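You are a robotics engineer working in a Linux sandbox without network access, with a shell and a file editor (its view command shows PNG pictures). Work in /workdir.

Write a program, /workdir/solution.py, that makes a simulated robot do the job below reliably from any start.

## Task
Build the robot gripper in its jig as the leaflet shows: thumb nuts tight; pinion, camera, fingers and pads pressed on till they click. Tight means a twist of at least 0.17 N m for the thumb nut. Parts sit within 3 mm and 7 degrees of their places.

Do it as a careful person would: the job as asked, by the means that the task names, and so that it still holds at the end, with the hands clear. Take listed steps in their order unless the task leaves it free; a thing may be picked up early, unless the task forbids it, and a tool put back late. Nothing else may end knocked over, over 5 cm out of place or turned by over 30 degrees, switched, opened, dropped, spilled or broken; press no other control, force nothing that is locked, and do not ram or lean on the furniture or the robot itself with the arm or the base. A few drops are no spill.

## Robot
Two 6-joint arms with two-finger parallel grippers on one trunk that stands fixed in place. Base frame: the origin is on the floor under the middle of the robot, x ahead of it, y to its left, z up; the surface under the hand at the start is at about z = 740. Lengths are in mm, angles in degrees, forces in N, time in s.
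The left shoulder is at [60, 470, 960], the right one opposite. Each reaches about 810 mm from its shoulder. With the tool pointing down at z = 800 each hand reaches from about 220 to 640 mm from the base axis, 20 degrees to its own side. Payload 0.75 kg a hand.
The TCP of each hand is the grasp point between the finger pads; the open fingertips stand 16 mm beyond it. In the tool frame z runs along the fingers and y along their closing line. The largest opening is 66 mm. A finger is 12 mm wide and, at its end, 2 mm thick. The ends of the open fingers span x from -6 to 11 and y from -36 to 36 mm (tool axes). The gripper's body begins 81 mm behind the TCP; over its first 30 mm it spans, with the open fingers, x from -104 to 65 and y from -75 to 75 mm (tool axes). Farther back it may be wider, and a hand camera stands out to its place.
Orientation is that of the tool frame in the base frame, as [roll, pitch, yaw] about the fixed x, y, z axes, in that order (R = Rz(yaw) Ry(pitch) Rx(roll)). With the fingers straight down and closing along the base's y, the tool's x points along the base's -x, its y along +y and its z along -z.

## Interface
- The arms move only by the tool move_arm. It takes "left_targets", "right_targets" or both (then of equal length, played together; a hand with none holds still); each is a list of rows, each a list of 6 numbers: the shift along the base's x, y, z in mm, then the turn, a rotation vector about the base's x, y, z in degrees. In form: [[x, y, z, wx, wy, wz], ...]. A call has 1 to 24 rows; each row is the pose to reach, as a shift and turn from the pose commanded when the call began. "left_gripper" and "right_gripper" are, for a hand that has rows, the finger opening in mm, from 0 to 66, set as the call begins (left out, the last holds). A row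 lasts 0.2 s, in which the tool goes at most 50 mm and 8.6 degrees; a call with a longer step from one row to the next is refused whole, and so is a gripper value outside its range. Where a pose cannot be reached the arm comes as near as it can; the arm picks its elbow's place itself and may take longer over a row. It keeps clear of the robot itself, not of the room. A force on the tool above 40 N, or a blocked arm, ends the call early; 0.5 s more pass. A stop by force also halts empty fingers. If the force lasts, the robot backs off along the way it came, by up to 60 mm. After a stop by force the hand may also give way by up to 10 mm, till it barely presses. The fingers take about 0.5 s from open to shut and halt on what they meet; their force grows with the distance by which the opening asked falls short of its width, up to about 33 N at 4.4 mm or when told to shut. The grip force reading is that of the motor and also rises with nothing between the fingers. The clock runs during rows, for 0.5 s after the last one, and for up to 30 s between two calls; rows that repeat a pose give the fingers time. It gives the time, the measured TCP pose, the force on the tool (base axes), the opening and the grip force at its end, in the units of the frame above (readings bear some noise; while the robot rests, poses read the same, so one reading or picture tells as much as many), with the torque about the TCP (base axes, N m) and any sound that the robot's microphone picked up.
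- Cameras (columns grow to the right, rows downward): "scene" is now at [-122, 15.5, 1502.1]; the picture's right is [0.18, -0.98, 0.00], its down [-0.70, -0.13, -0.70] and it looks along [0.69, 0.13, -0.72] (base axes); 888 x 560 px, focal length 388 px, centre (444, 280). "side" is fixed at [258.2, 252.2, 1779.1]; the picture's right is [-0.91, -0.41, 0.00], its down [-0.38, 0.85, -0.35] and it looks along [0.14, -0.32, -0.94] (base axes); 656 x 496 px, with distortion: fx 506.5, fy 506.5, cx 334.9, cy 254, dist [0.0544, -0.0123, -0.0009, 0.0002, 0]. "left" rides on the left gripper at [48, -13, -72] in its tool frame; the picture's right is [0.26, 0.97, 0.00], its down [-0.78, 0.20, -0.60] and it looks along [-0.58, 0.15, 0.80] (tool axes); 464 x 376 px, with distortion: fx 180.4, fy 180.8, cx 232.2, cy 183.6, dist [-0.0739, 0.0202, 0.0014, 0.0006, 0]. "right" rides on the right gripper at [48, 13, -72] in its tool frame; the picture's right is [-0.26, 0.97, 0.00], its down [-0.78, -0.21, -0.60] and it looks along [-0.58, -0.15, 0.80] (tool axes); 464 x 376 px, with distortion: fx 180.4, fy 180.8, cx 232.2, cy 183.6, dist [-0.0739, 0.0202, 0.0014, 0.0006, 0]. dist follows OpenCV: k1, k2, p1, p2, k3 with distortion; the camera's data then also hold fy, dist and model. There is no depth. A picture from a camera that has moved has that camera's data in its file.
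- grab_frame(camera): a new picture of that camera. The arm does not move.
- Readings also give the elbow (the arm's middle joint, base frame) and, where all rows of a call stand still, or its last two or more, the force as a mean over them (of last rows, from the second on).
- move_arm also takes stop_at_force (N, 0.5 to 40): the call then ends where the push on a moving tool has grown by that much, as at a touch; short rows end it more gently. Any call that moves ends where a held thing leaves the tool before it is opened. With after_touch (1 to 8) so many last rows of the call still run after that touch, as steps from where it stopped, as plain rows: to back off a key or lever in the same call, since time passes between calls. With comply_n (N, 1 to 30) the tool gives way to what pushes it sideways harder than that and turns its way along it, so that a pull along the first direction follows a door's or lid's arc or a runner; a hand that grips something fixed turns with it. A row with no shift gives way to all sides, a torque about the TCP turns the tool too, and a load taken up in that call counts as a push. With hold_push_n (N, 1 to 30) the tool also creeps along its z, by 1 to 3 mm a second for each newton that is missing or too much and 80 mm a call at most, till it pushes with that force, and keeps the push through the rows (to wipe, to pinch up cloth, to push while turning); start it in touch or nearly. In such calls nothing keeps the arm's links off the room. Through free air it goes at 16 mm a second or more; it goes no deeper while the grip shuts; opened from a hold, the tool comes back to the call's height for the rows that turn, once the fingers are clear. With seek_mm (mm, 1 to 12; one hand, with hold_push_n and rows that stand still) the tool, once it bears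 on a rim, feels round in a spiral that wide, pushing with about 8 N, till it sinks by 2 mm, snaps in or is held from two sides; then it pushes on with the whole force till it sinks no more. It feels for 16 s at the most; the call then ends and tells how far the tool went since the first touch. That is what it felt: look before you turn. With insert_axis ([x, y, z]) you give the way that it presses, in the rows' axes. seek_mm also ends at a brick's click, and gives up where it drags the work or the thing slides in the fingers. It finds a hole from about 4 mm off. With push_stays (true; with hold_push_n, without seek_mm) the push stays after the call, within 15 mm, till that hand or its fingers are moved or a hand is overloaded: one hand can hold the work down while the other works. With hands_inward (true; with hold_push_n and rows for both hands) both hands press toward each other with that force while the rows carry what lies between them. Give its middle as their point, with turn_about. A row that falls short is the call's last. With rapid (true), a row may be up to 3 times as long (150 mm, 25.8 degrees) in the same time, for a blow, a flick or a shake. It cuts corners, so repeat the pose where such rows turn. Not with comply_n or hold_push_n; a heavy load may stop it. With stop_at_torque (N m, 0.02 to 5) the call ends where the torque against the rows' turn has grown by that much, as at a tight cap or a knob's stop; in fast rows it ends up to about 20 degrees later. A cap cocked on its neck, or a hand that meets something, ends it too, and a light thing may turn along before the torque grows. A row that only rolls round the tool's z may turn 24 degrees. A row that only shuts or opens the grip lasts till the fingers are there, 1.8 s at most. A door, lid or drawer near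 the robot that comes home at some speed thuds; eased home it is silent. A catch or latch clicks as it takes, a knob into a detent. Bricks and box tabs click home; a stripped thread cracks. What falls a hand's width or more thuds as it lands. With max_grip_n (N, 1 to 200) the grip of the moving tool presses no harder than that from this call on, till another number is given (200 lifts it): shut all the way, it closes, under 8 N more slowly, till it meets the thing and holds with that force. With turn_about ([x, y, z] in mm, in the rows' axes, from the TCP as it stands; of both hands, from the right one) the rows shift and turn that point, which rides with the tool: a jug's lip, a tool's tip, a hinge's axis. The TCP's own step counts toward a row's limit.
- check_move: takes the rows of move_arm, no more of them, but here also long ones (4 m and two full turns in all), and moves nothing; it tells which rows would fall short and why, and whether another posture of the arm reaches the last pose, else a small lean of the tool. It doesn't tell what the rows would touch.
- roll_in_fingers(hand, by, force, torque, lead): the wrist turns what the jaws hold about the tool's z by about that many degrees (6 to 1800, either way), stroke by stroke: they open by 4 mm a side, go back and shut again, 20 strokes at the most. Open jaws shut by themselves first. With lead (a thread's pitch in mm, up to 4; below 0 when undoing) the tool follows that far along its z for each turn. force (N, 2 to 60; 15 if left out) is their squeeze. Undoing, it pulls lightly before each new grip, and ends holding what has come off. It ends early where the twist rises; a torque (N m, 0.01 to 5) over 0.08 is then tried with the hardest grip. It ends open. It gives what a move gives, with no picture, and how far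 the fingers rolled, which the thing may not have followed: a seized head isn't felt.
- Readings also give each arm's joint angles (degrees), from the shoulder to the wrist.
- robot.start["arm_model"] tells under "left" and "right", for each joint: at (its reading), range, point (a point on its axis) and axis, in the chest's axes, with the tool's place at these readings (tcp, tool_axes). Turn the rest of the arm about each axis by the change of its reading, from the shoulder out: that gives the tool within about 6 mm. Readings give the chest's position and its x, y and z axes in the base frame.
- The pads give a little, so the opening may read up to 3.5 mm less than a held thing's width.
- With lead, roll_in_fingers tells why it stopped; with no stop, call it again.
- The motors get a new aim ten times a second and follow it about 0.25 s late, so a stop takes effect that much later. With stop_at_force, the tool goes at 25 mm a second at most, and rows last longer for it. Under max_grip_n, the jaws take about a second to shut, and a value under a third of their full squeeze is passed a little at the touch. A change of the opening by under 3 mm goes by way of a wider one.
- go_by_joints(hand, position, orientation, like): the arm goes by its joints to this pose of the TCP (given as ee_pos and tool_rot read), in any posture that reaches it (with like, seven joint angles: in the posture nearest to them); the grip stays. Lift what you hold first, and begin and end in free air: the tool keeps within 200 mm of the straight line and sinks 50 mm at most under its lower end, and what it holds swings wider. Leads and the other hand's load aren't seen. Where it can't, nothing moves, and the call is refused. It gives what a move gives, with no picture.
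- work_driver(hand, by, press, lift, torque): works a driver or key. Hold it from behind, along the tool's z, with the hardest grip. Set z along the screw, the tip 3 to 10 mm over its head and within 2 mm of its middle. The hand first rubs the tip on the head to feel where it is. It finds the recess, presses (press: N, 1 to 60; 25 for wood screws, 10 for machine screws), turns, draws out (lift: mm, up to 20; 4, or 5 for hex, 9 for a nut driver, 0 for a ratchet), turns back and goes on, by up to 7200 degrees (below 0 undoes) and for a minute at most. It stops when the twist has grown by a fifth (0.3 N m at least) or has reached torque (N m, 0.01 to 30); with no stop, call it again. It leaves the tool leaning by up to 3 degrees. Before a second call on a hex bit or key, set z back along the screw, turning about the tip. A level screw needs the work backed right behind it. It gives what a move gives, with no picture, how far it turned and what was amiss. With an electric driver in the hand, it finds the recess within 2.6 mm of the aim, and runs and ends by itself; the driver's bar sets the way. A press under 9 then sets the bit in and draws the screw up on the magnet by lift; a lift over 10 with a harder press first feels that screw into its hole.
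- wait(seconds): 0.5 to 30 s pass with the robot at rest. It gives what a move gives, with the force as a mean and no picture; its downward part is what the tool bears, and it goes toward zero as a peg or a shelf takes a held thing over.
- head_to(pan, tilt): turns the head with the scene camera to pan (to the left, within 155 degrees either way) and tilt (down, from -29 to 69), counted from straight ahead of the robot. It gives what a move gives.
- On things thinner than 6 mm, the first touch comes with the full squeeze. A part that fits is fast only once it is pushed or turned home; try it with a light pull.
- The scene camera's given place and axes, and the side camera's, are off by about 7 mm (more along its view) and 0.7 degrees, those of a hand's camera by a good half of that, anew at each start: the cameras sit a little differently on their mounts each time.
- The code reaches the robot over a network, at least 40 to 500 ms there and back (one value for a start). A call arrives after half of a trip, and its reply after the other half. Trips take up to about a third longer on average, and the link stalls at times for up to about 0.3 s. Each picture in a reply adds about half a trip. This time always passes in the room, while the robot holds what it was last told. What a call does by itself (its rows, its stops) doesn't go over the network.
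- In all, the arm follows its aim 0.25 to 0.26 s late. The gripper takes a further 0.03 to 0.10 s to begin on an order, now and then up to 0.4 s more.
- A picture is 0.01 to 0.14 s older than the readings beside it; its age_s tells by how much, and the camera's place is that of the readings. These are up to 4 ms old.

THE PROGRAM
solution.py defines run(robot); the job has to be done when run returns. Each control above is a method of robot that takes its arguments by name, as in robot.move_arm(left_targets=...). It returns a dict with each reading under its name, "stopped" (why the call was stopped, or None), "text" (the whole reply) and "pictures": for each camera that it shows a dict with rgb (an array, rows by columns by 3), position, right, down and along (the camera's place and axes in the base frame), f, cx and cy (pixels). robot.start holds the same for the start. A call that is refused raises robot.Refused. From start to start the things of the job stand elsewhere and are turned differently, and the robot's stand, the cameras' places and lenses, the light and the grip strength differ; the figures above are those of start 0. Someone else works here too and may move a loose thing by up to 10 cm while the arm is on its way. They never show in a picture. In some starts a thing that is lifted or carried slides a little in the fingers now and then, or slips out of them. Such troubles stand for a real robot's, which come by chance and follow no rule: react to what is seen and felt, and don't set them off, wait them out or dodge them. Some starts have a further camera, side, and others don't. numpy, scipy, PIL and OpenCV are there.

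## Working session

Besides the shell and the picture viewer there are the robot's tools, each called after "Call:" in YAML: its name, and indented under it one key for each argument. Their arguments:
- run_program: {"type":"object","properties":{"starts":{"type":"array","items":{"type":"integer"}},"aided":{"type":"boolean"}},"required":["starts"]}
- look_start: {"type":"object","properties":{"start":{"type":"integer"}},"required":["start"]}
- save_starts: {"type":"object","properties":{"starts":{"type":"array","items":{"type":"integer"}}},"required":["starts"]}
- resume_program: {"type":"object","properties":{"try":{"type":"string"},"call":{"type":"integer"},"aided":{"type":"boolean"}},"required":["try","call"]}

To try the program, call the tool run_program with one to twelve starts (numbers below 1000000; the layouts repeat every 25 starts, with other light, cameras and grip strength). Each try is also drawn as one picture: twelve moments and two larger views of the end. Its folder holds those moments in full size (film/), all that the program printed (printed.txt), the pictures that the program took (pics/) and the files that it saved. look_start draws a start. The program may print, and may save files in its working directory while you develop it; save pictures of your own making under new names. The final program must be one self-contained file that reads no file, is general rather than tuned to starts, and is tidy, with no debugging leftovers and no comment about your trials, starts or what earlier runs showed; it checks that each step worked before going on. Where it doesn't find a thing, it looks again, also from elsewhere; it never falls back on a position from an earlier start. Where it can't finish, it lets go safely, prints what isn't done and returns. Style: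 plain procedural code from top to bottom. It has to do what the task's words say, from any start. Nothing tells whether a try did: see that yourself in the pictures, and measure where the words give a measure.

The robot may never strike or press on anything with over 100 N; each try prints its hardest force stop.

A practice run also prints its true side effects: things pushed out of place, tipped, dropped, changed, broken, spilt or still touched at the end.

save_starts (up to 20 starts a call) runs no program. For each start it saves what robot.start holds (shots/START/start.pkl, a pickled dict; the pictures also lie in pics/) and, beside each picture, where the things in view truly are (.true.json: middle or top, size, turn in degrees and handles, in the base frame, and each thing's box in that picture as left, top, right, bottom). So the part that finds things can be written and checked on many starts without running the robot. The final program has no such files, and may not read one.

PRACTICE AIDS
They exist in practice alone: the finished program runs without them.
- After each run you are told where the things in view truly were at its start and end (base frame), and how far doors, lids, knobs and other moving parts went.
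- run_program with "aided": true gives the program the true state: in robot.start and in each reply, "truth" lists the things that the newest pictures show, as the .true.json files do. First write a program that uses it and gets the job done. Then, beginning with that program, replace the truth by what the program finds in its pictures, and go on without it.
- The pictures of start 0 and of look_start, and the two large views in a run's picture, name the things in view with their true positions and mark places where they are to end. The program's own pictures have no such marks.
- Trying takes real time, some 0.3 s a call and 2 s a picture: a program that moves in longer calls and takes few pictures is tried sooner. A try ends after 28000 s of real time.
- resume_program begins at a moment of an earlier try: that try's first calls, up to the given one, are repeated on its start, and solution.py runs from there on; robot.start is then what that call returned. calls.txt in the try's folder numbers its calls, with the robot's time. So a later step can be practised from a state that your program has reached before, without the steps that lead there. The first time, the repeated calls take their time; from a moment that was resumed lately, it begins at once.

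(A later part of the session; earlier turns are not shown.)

Call:
run_program:
  starts: [1,2,3,6,8,10,11,12,14,21]
  aided: true

```text
start 1: the program ran to its end; ended at 1515 s after 963 calls; force stops 3, the hardest at 40 N; side effects: none; picture: runs/029_start1/film.png
truly, at the start (base frame, mm): servo motor middle [459.0, 154.0, 767.0], turned -80.0 degrees; motor controller middle [384.0, 152.0, 760.0], turned -71.0 degrees; battery pack middle [309.0, 188.0, 760.0], turned -101.0 degrees; guide deck middle [527.0, 198.0, 751.0], turned -93.0 degrees; slotted cover middle [653.0, 160.0, 748.0], turned -69.0 degrees; orange rack bar middle [316.0, -152.0, 757.0], turned -106.0 degrees; steel roller middle [404.0, -128.0, 745.0], turned -89.0 degrees; cover spacer middle [477.0, -328.0, 746.0], turned -84.0 degrees; blue rack bar middle [324.0, -309.0, 757.0], turned -101.0 degrees; steel roller middle [422.0, -299.0, 745.0], turned -93.0 degrees; cover spacer middle [498.0, -275.0, 746.0], turned -98.0 degrees; brass pinion middle [563.0, 360.0, 745.0], turned -77.0 degrees; thumb nut middle [683.0, -184.0, 751.0], turned -116.0 degrees; thumb nut middle [712.0, -237.0, 751.0], turned -86.0 degrees; palm camera middle [557.0, -267.0, 749.0], turned -96.0 degrees; orange finger middle [600.0, -257.0, 770.0], turned -102.0 degrees
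truly, at the end (base frame, mm): servo motor middle [556.0, -36.0, 790.0], turned -90.0 degrees; motor controller middle [555.0, -78.0, 777.0], turned 90.0 degrees; battery pack middle [555.0, 5.0, 786.0], turned -90.0 degrees; guide deck middle [549.0, -48.0, 836.0], turned -95.0 degrees; slotted cover middle [653.0, 160.0, 748.0], turned -69.0 degrees; orange rack bar middle [316.0, -152.0, 757.0], turned -106.0 degrees; steel roller middle [404.0, -128.0, 745.0], turned -89.0 degrees; cover spacer middle [477.0, -328.0, 746.0], turned -84.0 degrees; blue rack bar middle [324.0, -309.0, 757.0], turned -101.0 degrees; steel roller middle [422.0, -299.0, 745.0], turned -93.0 degrees; cover spacer middle [498.0, -275.0, 746.0], turned -98.0 degrees; brass pinion middle [563.0, 360.0, 745.0], turned -77.0 degrees; thumb nut middle [683.0, -184.0, 751.0], turned -116.0 degrees; thumb nut middle [712.0, -237.0, 751.0], turned -86.0 degrees; palm camera middle [557.0, -267.0, 749.0], turned -96.0 degrees; orange finger middle [600.0, -257.0, 770.0], turned -102.0 degrees
Stopped: the deck is nowhere to be seen. Not done: deck, pinion, blue rack, orange rack, spacer, spacer, roller, roller, cover, palm camera, thumb nut, thumb nut, blue finger, orange finger, blue pad, orange pad

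start 2: the program ran to its end; ended at 2636 s after 1758 calls; force stops 1, the hardest at 40 N; side effects: none; picture: runs/029_start2/film.png
truly, at the start (base frame, mm): servo motor middle [414.0, 158.0, 767.0], turned -106.0 degrees; motor controller middle [397.0, 218.0, 760.0], turned -85.0 degrees; battery pack middle [346.0, 275.0, 760.0], turned -74.0 degrees; guide deck middle [522.0, 162.0, 751.0], turned -87.0 degrees; slotted cover middle [660.0, 248.0, 748.0], turned -108.0 degrees; orange rack bar middle [316.0, -204.0, 757.0], turned -62.0 degrees; steel roller middle [417.0, -122.0, 745.0], turned -59.0 degrees; cover spacer middle [634.0, -319.0, 746.0], turned -77.0 degrees; blue rack bar middle [453.0, -366.0, 757.0], turned -111.0 degrees; steel roller middle [453.0, -212.0, 745.0], turned -79.0 degrees; cover spacer middle [510.0, -418.0, 746.0], turned -115.0 degrees; brass pinion middle [562.0, 316.0, 745.0], turned -110.0 degrees; thumb nut middle [667.0, -127.0, 751.0], turned -58.0 degrees; thumb nut middle [557.0, -254.0, 751.0], turned -67.0 degrees; palm camera middle [619.0, -220.0, 749.0], turned -106.0 degrees; orange finger middle [579.0, -385.0, 770.0], turned -92.0 degrees
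truly, at the end (base frame, mm): servo motor middle [556.0, -54.0, 779.0], turned -90.0 degrees; motor controller middle [556.0, -98.0, 772.0], turned -90.0 degrees; battery pack middle [556.0, -14.0, 772.0], turned -91.0 degrees; guide deck middle [556.0, -64.0, 795.0], turned -90.0 degrees; slotted cover middle [427.0, -34.0, 748.0], turned -74.0 degrees; orange rack bar middle [561.0, -66.0, 813.0], turned -91.0 degrees; steel roller middle [580.0, -64.0, 801.0], turned -48.0 degrees; cover spacer middle [556.0, -136.0, 802.0], turned -52.0 degrees; blue rack bar middle [553.0, -35.0, 813.0], turned 85.0 degrees; steel roller middle [532.0, -64.0, 801.0], turned -140.0 degrees; cover spacer middle [556.0, 8.0, 802.0], turned -117.0 degrees; brass pinion middle [556.0, -64.0, 802.0], turned -138.0 degrees; thumb nut middle [667.0, -127.0, 751.0], turned -58.0 degrees; thumb nut middle [557.0, -254.0, 751.0], turned -67.0 degrees; palm camera middle [619.0, -220.0, 749.0], turned -106.0 degrees; orange finger middle [579.0, -385.0, 770.0], turned -92.0 degrees
Stopped: the cover did not find its place. Not done: cover, palm camera, thumb nut, thumb nut, blue finger, orange finger, blue pad, orange pad

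start 3: the program ran to its end; ended at 3180 s after 1536 calls; force stops 0; side effects: none; picture: runs/029_start3/film.png
truly, at the start (base frame, mm): servo motor middle [456.0, 165.0, 767.0], turned -108.0 degrees; motor controller middle [414.0, 297.0, 760.0], turned -72.0 degrees; battery pack middle [364.0, 380.0, 760.0], turned -89.0 degrees; guide deck middle [529.0, 329.0, 751.0], turned -79.0 degrees; slotted cover middle [637.0, 340.0, 748.0], turned -101.0 degrees; orange rack bar middle [393.0, -81.0, 757.0], turned -79.0 degrees; steel roller middle [466.0, -57.0, 745.0], turned -83.0 degrees; cover spacer middle [403.0, -252.0, 746.0], turned -50.0 degrees; blue rack bar middle [464.0, -223.0, 757.0], turned -86.0 degrees; steel roller middle [504.0, -155.0, 745.0], turned -77.0 degrees; cover spacer middle [516.0, -344.0, 746.0], turned -58.0 degrees; brass pinion middle [541.0, 471.0, 745.0], turned -97.0 degrees; thumb nut middle [604.0, -151.0, 751.0], turned -69.0 degrees; thumb nut middle [556.0, -211.0, 751.0], turned -91.0 degrees; palm camera middle [668.0, -85.0, 749.0], turned -94.0 degrees; orange finger middle [608.0, -279.0, 770.0], turned -87.0 degrees
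truly, at the end (base frame, mm): servo motor middle [555.0, 45.0, 779.0], turned -90.0 degrees; motor controller middle [554.0, 1.0, 772.0], turned 89.0 degrees; battery pack middle [556.0, 85.0, 772.0], turned 89.0 degrees; guide deck middle [556.0, 35.0, 795.0], turned -90.0 degrees; slotted cover middle [555.0, 35.0, 816.0], turned 89.0 degrees; orange rack bar middle [560.0, 26.0, 813.0], turned -91.0 degrees; steel roller middle [579.0, 35.0, 801.0], turned -24.0 degrees; cover spacer middle [554.0, -37.0, 802.0], turned -102.0 degrees; blue rack bar middle [551.0, 44.0, 813.0], turned 90.0 degrees; steel roller middle [532.0, 35.0, 801.0], turned -128.0 degrees; cover spacer middle [556.0, 107.0, 802.0], turned -114.0 degrees; brass pinion middle [555.0, 35.0, 802.0], turned -177.0 degrees; thumb nut middle [555.0, -36.0, 827.0], turned -55.0 degrees; thumb nut middle [556.0, 108.0, 827.0], turned 14.0 degrees; palm camera middle [555.0, 35.0, 826.0], turned -95.0 degrees; orange finger middle [555.0, -2.0, 847.0], turned -91.0 degrees
The gripper is built.

start 6: the program ran to its end; ended at 1518 s after 777 calls; force stops 0; side effects: none; picture: runs/029_start6/film.png
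truly, at the start (base frame, mm): servo motor middle [367.0, 150.0, 767.0], turned -127.0 degrees; motor controller middle [407.0, 230.0, 760.0], turned -123.0 degrees; battery pack middle [538.0, 413.0, 760.0], turned -67.0 degrees; guide deck middle [532.0, 278.0, 751.0], turned -78.0 degrees; slotted cover middle [683.0, 324.0, 748.0], turned -103.0 degrees; orange rack bar middle [336.0, -130.0, 757.0], turned -59.0 degrees; steel roller middle [405.0, -88.0, 745.0], turned -109.0 degrees; cover spacer middle [409.0, -201.0, 746.0], turned -81.0 degrees; blue rack bar middle [354.0, -262.0, 757.0], turned -84.0 degrees; steel roller middle [641.0, -128.0, 745.0], turned -69.0 degrees; cover spacer middle [403.0, -256.0, 746.0], turned -91.0 degrees; brass pinion middle [590.0, 416.0, 745.0], turned -73.0 degrees; thumb nut middle [585.0, -142.0, 751.0], turned -75.0 degrees; thumb nut middle [569.0, -209.0, 751.0], turned -77.0 degrees; palm camera middle [658.0, -63.0, 749.0], turned -74.0 degrees; orange finger middle [552.0, -265.0, 770.0], turned -100.0 degrees
truly, at the end (base frame, mm): servo motor middle [555.0, 46.0, 779.0], turned -89.0 degrees; motor controller middle [555.0, 1.0, 772.0], turned 90.0 degrees; battery pack middle [554.0, 86.0, 772.0], turned 90.0 degrees; guide deck middle [555.0, 36.0, 795.0], turned -90.0 degrees; slotted cover middle [554.0, 36.0, 817.0], turned -90.0 degrees; orange rack bar middle [560.0, 25.0, 813.0], turned -91.0 degrees; cover spacer middle [555.0, 107.0, 802.0], turned -10.0 degrees; blue rack bar middle [550.0, 43.0, 813.0], turned 90.0 degrees; steel roller middle [532.0, 36.0, 801.0], turned -41.0 degrees; cover spacer middle [554.0, -36.0, 802.0], turned -142.0 degrees; brass pinion middle [555.0, 36.0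, 802.0], turned -145.0 degrees; thumb nut middle [585.0, -142.0, 751.0], turned -75.0 degrees; thumb nut middle [569.0, -209.0, 751.0], turned -77.0 degrees; palm camera middle [658.0, -63.0, 749.0], turned -74.0 degrees; orange finger middle [552.0, -265.0, 770.0], turned -100.0 degrees; blue finger middle [627.0, -309.0, 770.0], turned -123.0 degrees
Stopped: no grip brings the palm camera to its place. Not done: palm camera, thumb nut, thumb nut, blue finger, orange finger, blue pad, orange pad

start 8: the program ran to its end; ended at 2077 s after 1017 calls; force stops 0; side effects: none; picture: runs/029_start8/film.png
truly, at the start (base frame, mm): servo motor middle [411.0, 139.0, 767.0], turned -90.0 degrees; motor controller middle [428.0, 221.0, 760.0], turned -115.0 degrees; battery pack middle [467.0, 306.0, 760.0], turned -76.0 degrees; guide deck middle [550.0, 195.0, 751.0], turned -96.0 degrees; slotted cover middle [643.0, 200.0, 748.0], turned -95.0 degrees; orange rack bar middle [350.0, -155.0, 757.0], turned -79.0 degrees; steel roller middle [459.0, -142.0, 745.0], turned -117.0 degrees; cover spacer middle [480.0, -395.0, 746.0], turned -62.0 degrees; blue rack bar middle [328.0, -370.0, 757.0], turned -74.0 degrees; steel roller middle [416.0, -220.0, 745.0], turned -55.0 degrees; cover spacer middle [488.0, -337.0, 746.0], turned -109.0 degrees; brass pinion middle [513.0, 331.0, 745.0], turned -106.0 degrees; thumb nut middle [657.0, -188.0, 751.0], turned -97.0 degrees; thumb nut middle [599.0, -310.0, 751.0], turned -102.0 degrees; palm camera middle [659.0, -131.0, 749.0], turned -106.0 degrees; orange finger middle [589.0, -384.0, 770.0], turned -57.0 degrees
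truly, at the end (base frame, mm): servo motor middle [556.0, -54.0, 779.0], turned -90.0 degrees; motor controller middle [556.0, -99.0, 772.0], turned 90.0 degrees; battery pack middle [556.0, -14.0, 772.0], turned -90.0 degrees; guide deck middle [556.0, -64.0, 795.0], turned -90.0 degrees; slotted cover middle [555.0, -64.0, 817.0], turned -90.0 degrees; orange rack bar middle [560.0, -74.0, 813.0], turned -90.0 degrees; cover spacer middle [555.0, -136.0, 802.0], turned -106.0 degrees; blue rack bar middle [551.0, -51.0, 813.0], turned 90.0 degrees; steel roller middle [579.0, -64.0, 801.0], turned -144.0 degrees; cover spacer middle [555.0, 8.0, 802.0], turned -158.0 degrees; brass pinion middle [556.0, -64.0, 802.0], turned -87.0 degrees; thumb nut middle [657.0, -188.0, 751.0], turned -97.0 degrees; thumb nut middle [599.0, -310.0, 751.0], turned -102.0 degrees; palm camera middle [659.0, -131.0, 749.0], turned -106.0 degrees; orange finger middle [589.0, -384.0, 770.0], turned -57.0 degrees; blue finger middle [704.0, -329.0, 770.0], turned -123.0 degrees
Stopped: no grip brings the palm camera to its place. Not done: palm camera, thumb nut, thumb nut, blue finger, orange finger, blue pad, orange pad

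start 10: the program ran to its end; ended at 1460 s after 746 calls; force stops 0; side effects: none; picture: runs/029_start10/film.png
truly, at the start (base frame, mm): servo motor middle [361.0, 200.0, 767.0], turned -90.0 degrees; motor controller middle [436.0, 226.0, 760.0], turned -76.0 degrees; battery pack middle [375.0, 314.0, 760.0], turned -65.0 degrees; guide deck middle [521.0, 301.0, 751.0], turned -82.0 degrees; slotted cover middle [638.0, 356.0, 748.0], turned -85.0 degrees; orange rack bar middle [412.0, -52.0, 757.0], turned -74.0 degrees; steel roller middle [432.0, -117.0, 745.0], turned -55.0 degrees; cover spacer middle [444.0, -159.0, 746.0], turned -66.0 degrees; blue rack bar middle [400.0, -293.0, 757.0], turned -113.0 degrees; steel roller middle [484.0, -147.0, 745.0], turned -52.0 degrees; cover spacer middle [455.0, -208.0, 746.0], turned -125.0 degrees; brass pinion middle [446.0, 341.0, 745.0], turned -65.0 degrees; thumb nut middle [565.0, -133.0, 751.0], turned -101.0 degrees; thumb nut middle [609.0, -115.0, 751.0], turned -100.0 degrees; palm camera middle [664.0, -77.0, 749.0], turned -101.0 degrees; orange finger middle [585.0, -278.0, 770.0], turned -58.0 degrees
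truly, at the end (base frame, mm): servo motor middle [555.0, 45.0, 779.0], turned -90.0 degrees; motor controller middle [555.0, 1.0, 772.0], turned -90.0 degrees; battery pack middle [554.0, 85.0, 772.0], turned 90.0 degrees; guide deck middle [555.0, 35.0, 795.0], turned -90.0 degrees; slotted cover middle [555.0, 35.0, 817.0], turned -90.0 degrees; orange rack bar middle [560.0, 25.0, 813.0], turned -90.0 degrees; steel roller middle [579.0, 35.0, 801.0], turned -94.0 degrees; cover spacer middle [554.0, 107.0, 802.0], turned -47.0 degrees; blue rack bar middle [550.0, 42.0, 813.0], turned 91.0 degrees; steel roller middle [532.0, 35.0, 801.0], turned -30.0 degrees; cover spacer middle [555.0, -37.0, 802.0], turned -164.0 degrees; brass pinion middle [555.0, 35.0, 802.0], turned -175.0 degrees; thumb nut middle [565.0, -133.0, 751.0], turned -101.0 degrees; thumb nut middle [609.0, -115.0, 751.0], turned -100.0 degrees; palm camera middle [664.0, -77.0, 749.0], turned -101.0 degrees; orange finger middle [585.0, -278.0, 770.0], turned -58.0 degrees
Stopped: no grip brings the palm camera to its place. Not done: palm camera, thumb nut, thumb nut, blue finger, orange finger, blue pad, orange pad

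start 11: the program ran to its end; ended at 3403 s after 1615 calls; force stops 0; side effects: none; picture: runs/029_start11/film.png
truly, at the start (base frame, mm): servo motor middle [394.0, 24.0, 767.0], turned -57.0 degrees; motor controller middle [344.0, 149.0, 760.0], turned -70.0 degrees; battery pack middle [398.0, 278.0, 760.0], turned -70.0 degrees; guide deck middle [542.0, 247.0, 751.0], turned -108.0 degrees; slotted cover middle [649.0, 219.0, 748.0], turned -95.0 degrees; orange rack bar middle [357.0, -242.0, 757.0], turned -93.0 degrees; steel roller middle [474.0, -238.0, 745.0], turned -87.0 degrees; cover spacer middle [439.0, -376.0, 746.0], turned -102.0 degrees; blue rack bar middle [420.0, -245.0, 757.0], turned -81.0 degrees; steel roller middle [435.0, -157.0, 745.0], turned -68.0 degrees; cover spacer middle [630.0, -441.0, 746.0], turned -98.0 degrees; brass pinion middle [411.0, 382.0, 745.0], turned -68.0 degrees; thumb nut middle [663.0, -116.0, 751.0], turned -64.0 degrees; thumb nut middle [664.0, -184.0, 751.0], turned -71.0 degrees; palm camera middle [692.0, -232.0, 749.0], turned -75.0 degrees; orange finger middle [587.0, -277.0, 770.0], turned -103.0 degrees
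truly, at the end (base frame, mm): servo motor middle [554.0, -56.0, 779.0], turned -90.0 degrees; motor controller middle [554.0, -100.0, 772.0], turned -90.0 degrees; battery pack middle [555.0, -16.0, 772.0], turned -90.0 degrees; guide deck middle [554.0, -66.0, 795.0], turned -90.0 degrees; slotted cover middle [554.0, -66.0, 816.0], turned -91.0 degrees; orange rack bar middle [558.0, -78.0, 813.0], turned -91.0 degrees; steel roller middle [578.0, -66.0, 801.0], turned -152.0 degrees; cover spacer middle [555.0, 7.0, 802.0], turned -140.0 degrees; blue rack bar middle [549.0, -64.0, 813.0], turned 89.0 degrees; steel roller middle [531.0, -65.0, 801.0], turned -166.0 degrees; cover spacer middle [554.0, -138.0, 802.0], turned -141.0 degrees; brass pinion middle [554.0, -66.0, 802.0], turned -70.0 degrees; thumb nut middle [663.0, -116.0, 751.0], turned -64.0 degrees; thumb nut middle [556.0, 7.0, 827.0], turned -90.0 degrees; palm camera middle [554.0, -66.0, 826.0], turned -64.0 degrees; orange finger middle [587.0, -277.0, 770.0], turned -103.0 degrees
tch([arm], part)
  File "/workdir/dev/src/i_work.py", line 194, in watch
    views, base = [snap(arm) for arm in eyes][::-1], part.seat.base
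                   ~~~~^^^^^
  File "/workdir/dev/harness.py", line 14, in snap
    v=_snap(arm)
  File "/workdir/dev/src/f_look.py", line 4, in snap
    reply = world.robot.grab_frame(camera=arm.hand)
  File "/workdir/dev/harness.py", line 38, in f
    if world.reply['time_s']>CAP[0] or os.path.exists('STOP'):raise RuntimeError('time cap')
                                                              ^^^^^^^^^^^^^^^^^^^^^^^^^^^^^^
RuntimeError: time cap

start 12: the program ran to its end; ended at 3092 s after 1647 calls; force stops 0; side effects: none; picture: runs/029_start12/film.png
truly, at the start (base frame, mm): servo motor middle [367.0, 169.0, 767.0], turned -93.0 degrees; motor controller middle [447.0, 317.0, 760.0], turned -61.0 degrees; battery pack middle [330.0, 282.0, 760.0], turned -127.0 degrees; guide deck middle [520.0, 299.0, 751.0], turned -95.0 degrees; slotted cover middle [630.0, 329.0, 748.0], turned -82.0 degrees; orange rack bar middle [323.0, -93.0, 757.0], turned -70.0 degrees; steel roller middle [436.0, -90.0, 745.0], turned -97.0 degrees; cover spacer middle [496.0, -233.0, 746.0], turned -122.0 degrees; blue rack bar middle [451.0, -243.0, 757.0], turned -90.0 degrees; steel roller middle [532.0, -109.0, 745.0], turned -94.0 degrees; cover spacer middle [391.0, -180.0, 746.0], turned -63.0 degrees; brass pinion middle [364.0, 396.0, 745.0], turned -108.0 degrees; thumb nut middle [456.0, -21.0, 751.0], turned -126.0 degrees; thumb nut middle [607.0, -222.0, 751.0], turned -100.0 degrees; palm camera middle [609.0, -160.0, 749.0], turned -87.0 degrees; orange finger middle [558.0, -234.0, 770.0], turned -111.0 degrees
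truly, at the end (base frame, mm): servo motor middle [555.0, 45.0, 779.0], turned -90.0 degrees; motor controller middle [555.0, 1.0, 772.0], turned 90.0 degrees; battery pack middle [554.0, 85.0, 772.0], turned 90.0 degrees; guide deck middle [556.0, 35.0, 795.0], turned 91.0 degrees; slotted cover middle [555.0, 35.0, 816.0], turned -90.0 degrees; orange rack bar middle [561.0, 26.0, 813.0], turned -89.0 degrees; steel roller middle [579.0, 35.0, 801.0], turned -53.0 degrees; cover spacer middle [555.0, 107.0, 802.0], turned -70.0 degrees; blue rack bar middle [551.0, 45.0, 813.0], turned 91.0 degrees; steel roller middle [532.0, 35.0, 801.0], turned -65.0 degrees; cover spacer middle [556.0, -37.0, 802.0], turned -113.0 degrees; brass pinion middle [555.0, 35.0, 802.0], turned 156.0 degrees; thumb nut middle [555.0, 107.0, 827.0], turned -136.0 degrees; thumb nut middle [556.0, -37.0, 827.0], turned -66.0 degrees; palm camera middle [555.0, 35.0, 826.0], turned -15.0 degrees; orange finger middle [556.0, -2.0, 847.0], turned -87.0 degrees
The gripper is built.

start 14: the program ran to its end; ended at 570 s after 330 calls; force stops 3, the hardest at 40 N; side effects: none; picture: runs/029_start14/film.png
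truly, at the start (base frame, mm): servo motor middle [378.0, 212.0, 767.0], turned -124.0 degrees; motor controller middle [319.0, 264.0, 760.0], turned -91.0 degrees; battery pack middle [551.0, 432.0, 760.0], turned -61.0 degrees; guide deck middle [537.0, 273.0, 751.0], turned -97.0 degrees; slotted cover middle [668.0, 294.0, 748.0], turned -72.0 degrees; orange rack bar middle [349.0, -69.0, 757.0], turned -67.0 degrees; steel roller middle [402.0, -85.0, 745.0], turned -88.0 degrees; cover spacer middle [617.0, -235.0, 746.0], turned -58.0 degrees; blue rack bar middle [473.0, -164.0, 757.0], turned -100.0 degrees; steel roller middle [402.0, -121.0, 745.0], turned -80.0 degrees; cover spacer middle [415.0, -271.0, 746.0], turned -62.0 degrees; brass pinion middle [453.0, 447.0, 745.0], turned -106.0 degrees; thumb nut middle [568.0, -150.0, 751.0], turned -78.0 degrees; thumb nut middle [615.0, -134.0, 751.0], turned -67.0 degrees; palm camera middle [668.0, -125.0, 749.0], turned -94.0 degrees; orange finger middle [570.0, -220.0, 770.0], turned -71.0 degrees
truly, at the end (base frame, mm): servo motor middle [556.0, 45.0, 779.0], turned -90.0 degrees; motor controller middle [556.0, 1.0, 772.0], turned 90.0 degrees; battery pack middle [556.0, 85.0, 772.0], turned 90.0 degrees; guide deck middle [468.0, 272.0, 751.0], turned -122.0 degrees; slotted cover middle [668.0, 294.0, 748.0], turned -72.0 degrees; orange rack bar middle [349.0, -69.0, 757.0], turned -67.0 degrees; steel roller middle [402.0, -85.0, 745.0], turned -88.0 degrees; cover spacer middle [617.0, -235.0, 746.0], turned -58.0 degrees; blue rack bar middle [473.0, -164.0, 757.0], turned -100.0 degrees; steel roller middle [402.0, -121.0, 745.0], turned -80.0 degrees; cover spacer middle [415.0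, -271.0, 746.0], turned -62.0 degrees; brass pinion middle [453.0, 447.0, 745.0], turned -106.0 degrees; thumb nut middle [568.0, -150.0, 751.0], turned -78.0 degrees; thumb nut middle [615.0, -134.0, 751.0], turned -67.0 degrees; palm camera middle [668.0, -125.0, 749.0], turned -94.0 degrees; orange finger middle [570.0, -220.0, 770.0], turned -71.0 degrees
Stopped: the left arm has no clear way. Not done: deck, pinion, blue rack, orange rack, spacer, spacer, roller, roller, cover, palm camera, thumb nut, thumb nut, blue finger, orange finger, blue pad, orange pad

start 21: the program ran to its end; ended at 3404 s after 1762 calls; force stops 0; side effects: none; picture: runs/029_start21/film.png
truly, at the start (base frame, mm): servo motor middle [459.0, 253.0, 767.0], turned -104.0 degrees; motor controller middle [343.0, 303.0, 760.0], turned -117.0 degrees; battery pack middle [402.0, 399.0, 760.0], turned -77.0 degrees; guide deck middle [538.0, 306.0, 751.0], turned -95.0 degrees; slotted cover middle [647.0, 322.0, 748.0], turned -108.0 degrees; orange rack bar middle [355.0, -108.0, 757.0], turned -83.0 degrees; steel roller middle [635.0, -170.0, 745.0], turned -66.0 degrees; cover spacer middle [475.0, -221.0, 746.0], turned -85.0 degrees; blue rack bar middle [352.0, -273.0, 757.0], turned -63.0 degrees; steel roller middle [527.0, -159.0, 745.0], turned -64.0 degrees; cover spacer middle [468.0, -183.0, 746.0], turned -58.0 degrees; brass pinion middle [505.0, 494.0, 745.0], turned -60.0 degrees; thumb nut middle [582.0, -142.0, 751.0], turned -58.0 degrees; thumb nut middle [573.0, -208.0, 751.0], turned -111.0 degrees; palm camera middle [650.0, -67.0, 749.0], turned -102.0 degrees; orange finger middle [565.0, -267.0, 770.0], turned -97.0 degrees
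truly, at the end (base frame, mm): servo motor middle [556.0, 46.0, 779.0], turned -90.0 degrees; motor controller middle [555.0, 2.0, 772.0], turned 90.0 degrees; battery pack middle [555.0, 85.0, 772.0], turned 90.0 degrees; guide deck middle [556.0, 36.0, 795.0], turned -90.0 degrees; slotted cover middle [555.0, 36.0, 816.0], turned 90.0 degrees; orange rack bar middle [561.0, 27.0, 813.0], turned -90.0 degrees; steel roller middle [532.0, 36.0, 801.0], turned -35.0 degrees; cover spacer middle [555.0, 107.0, 802.0], turned -63.0 degrees; blue rack bar middle [551.0, 45.0, 813.0], turned 90.0 degrees; steel roller middle [579.0, 36.0, 801.0], turned -122.0 degrees; cover spacer middle [555.0, -37.0, 802.0], turned -97.0 degrees; brass pinion middle [556.0, 36.0, 802.0], turned -148.0 degrees; thumb nut middle [556.0, -36.0, 827.0], turned -33.0 degrees; thumb nut middle [555.0, 108.0, 827.0], turned -153.0 degrees; palm camera middle [555.0, 36.0, 826.0], turned -84.0 degrees; orange finger middle [556.0, -1.0, 847.0], turned -89.0 degrees
)
             ~~~~~~~~~~~^^^^^^
  File "/workdir/dev/src/i_work.py", line 69, in close_views
    views.append(keep_view(snap(arm)))
                           ~~~~^^^^^
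  File "/workdir/dev/harness.py", line 14, in snap
    v=_snap(arm)
  File "/workdir/dev/src/f_look.py", line 4, in snap
    reply = world.robot.grab_frame(camera=arm.hand)
  File "/workdir/dev/harness.py", line 38, in f
    if world.reply['time_s']>CAP[0] or os.path.exists('STOP'):raise RuntimeError('time cap')
                                                              ^^^^^^^^^^^^^^^^^^^^^^^^^^^^^^
RuntimeError: time cap
```

```bash
cd /workdir; ls runs | tail -12; wc -l dev/src/*; cat dev/exp_build.py; cat dev/harness.py
```

```text
028_start7
028_start9
029_start1
029_start10
029_start11
029_start12
029_start14
029_start2
029_start21
029_start3
029_start6
029_start8
  208 dev/src/a_geom.py
  138 dev/src/b_shapes.py
  174 dev/src/c_vision.py
  185 dev/src/d_world.py
  213 dev/src/e_arms.py
   80 dev/src/f_look.py
  190 dev/src/g_find.py
  297 dev/src/h_plan.py
  438 dev/src/i_work.py
  148 dev/src/j_main.py
 2071 total
import sys
sys.path.insert(0,'/workdir/dev')
from harness import *
START=int(os.getcwd().split('start')[-1])
def probing(part):
    step(part)
    if not part.built:
        T,known=part.T,part.known;log('ABSENT TEST')
        try:inspect(part)
        except Trouble as e:log('TROUBLE in test',e)
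        lies_still(part,T);part.known,part.seated=known,False
if START in(1,3):log.step=probing
@guarded
def run(robot):
    lib.run(Counted(robot))
"""development wrapper: logs calls, saves pictures with the state of the filter"""
import sys,time,traceback
sys.path.insert(0,'/workdir/dev')
import lib
from lib import *
cv2.setNumThreads(1)
LF=open('log.txt','w');PF=open('pics.pks','wb');OF=open('obs.pks','wb');MOVES=[];NP=[0]
def log(*a): print(f"[{world.reply['time_s']:.0f}]",*a,file=LF,flush=True)
lib.log=log
_snap,_drive,_observe=lib.snap,lib.drive,lib.observe
TAG=[''];CAP=[3400]
def scene_state(): return [(b.kind,b.T.copy(),b.parent.opening if b.kind=='hand' else None) for b in solid_bodies()]
def snap(arm):
    v=_snap(arm)
    pickle.dump(dict(jpg=cv2.imencode('.jpg',v.rgb[...,::-1],[cv2.IMWRITE_JPEG_QUALITY,98,cv2.IMWRITE_JPEG_SAMPLING_FACTOR,cv2.IMWRITE_JPEG_SAMPLING_FACTOR_444])[1],f=v.f,c=v.c,dist=v.dist,T=v.T,tool=arm.tool.T,op=arm.opening,cam=arm.hand,tag=TAG[0],n=NP[0],t=world.reply['time_s'],bodies=scene_state()),PF);PF.flush()
    v.n=NP[0];NP[0]+=1;return v
def drive(arm,aims,*a,**k):
    q0,a0=arm.q,arm.aim;r=_drive(arm,aims,*a,**k);MOVES.append(dict(h=arm.hand,q0=q0,a0=a0,aim=arm.aim,q=arm.q,tag=TAG[0],t=world.reply['time_s'],pose=read_pose(arm.hand),args=(a,k),reply={x:y for x,y in world.reply.items() if x not in('pictures','truth')}))
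    if not r:log('SHORT',q0,aims[-1],arm.q)
    return r
def observe(view,body,*a,**k):
    T=inverse(view.camera.T)@body.T;f=_observe(view,body,*a,**k)
    if f is not None and k.get('keep',True):
        pickle.dump((getattr(view,'n',-1),body.kind,inverse(view.camera.T)@body.T,f),OF);OF.flush()
        B=view.camera.T@T;log('   obs',getattr(view,'n','-'),getattr(view.camera.parent.parent,'hand','s')[0],body.kind,round(f,2),offset(B,body.T))
    return f
lib.snap,lib.drive,lib.observe=snap,drive,observe
def guarded(f):
    def run(robot):
        try:f(robot)
        except Exception:print(traceback.format_exc()[-600:]);log(traceback.format_exc())
        finally:pickle.dump(MOVES,open('moves.pkl','wb'));log('cpu',round(time.process_time()))
    return run
class Counted:
    def __init__(s,robot,n=0):s.r=robot;s.n=n;s.start=robot.start;s.Refused=robot.Refused
    def __getattr__(s,k):
        def f(**a):
            if world.reply['time_s']>CAP[0] or os.path.exists('STOP'):raise RuntimeError('time cap')
            s.n+=1;r=getattr(s.r,k)(**a)
            if k!='grab_frame':
                for l in r['text'].split('\n'):
                    if any(w in l.lower() for w in('sound','heard','click','thud','crack','micro','slip','left the','reach','stopped')):log('SOUND',l[:300])
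            if 'truth' in r:world.truth=r['truth']
            return r
        return f
def checkpoint(name):
    d={k:v for k,v in vars(world).items() if k!='robot'};d['reply']={k:v for k,v in d['reply'].items() if k!='pictures'}
    sh={b:b.shape for b in world.bodies}
    for b in sh:b.shape=None
    pickle.dump((world.robot.n,d),open(f'cp_{name}.pkl','wb'));log('CHECKPOINT',name,'call',world.robot.n)
    for b in sh:b.shape=sh[b]
def restore(robot,path):
    n,d=pickle.load(open(glob.glob('/workdir/runs/'+path)[0],'rb'));vars(world).update(d);world.robot=Counted(robot,n)
    for b in world.bodies:b.shape=shape_of(b.kind) if b.kind in MODELS else None
    for p,(kind,base,place,mouth,drop,fixing) in zip(world.parts,STEPS):
        if not p.built:vars(p.seat).update(local=standing(*place),mouth=mouth,drop=drop,fixing=fixing)
    for a in world.arms:a.aim_lost=True
    take_reply(dict(d['reply'],text=''))
def said(name):
    return [(*t['centre'],t.get('yaw')) for t in getattr(world,'truth',[]) if name in t['name'] and not (name=='cover' and 'spacer' in t['name'])]
lib.said=said

def step(part):
    k=world.parts.index(part);checkpoint(k+2*part.built);TAG[0]=part.kind
log.step=step
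```

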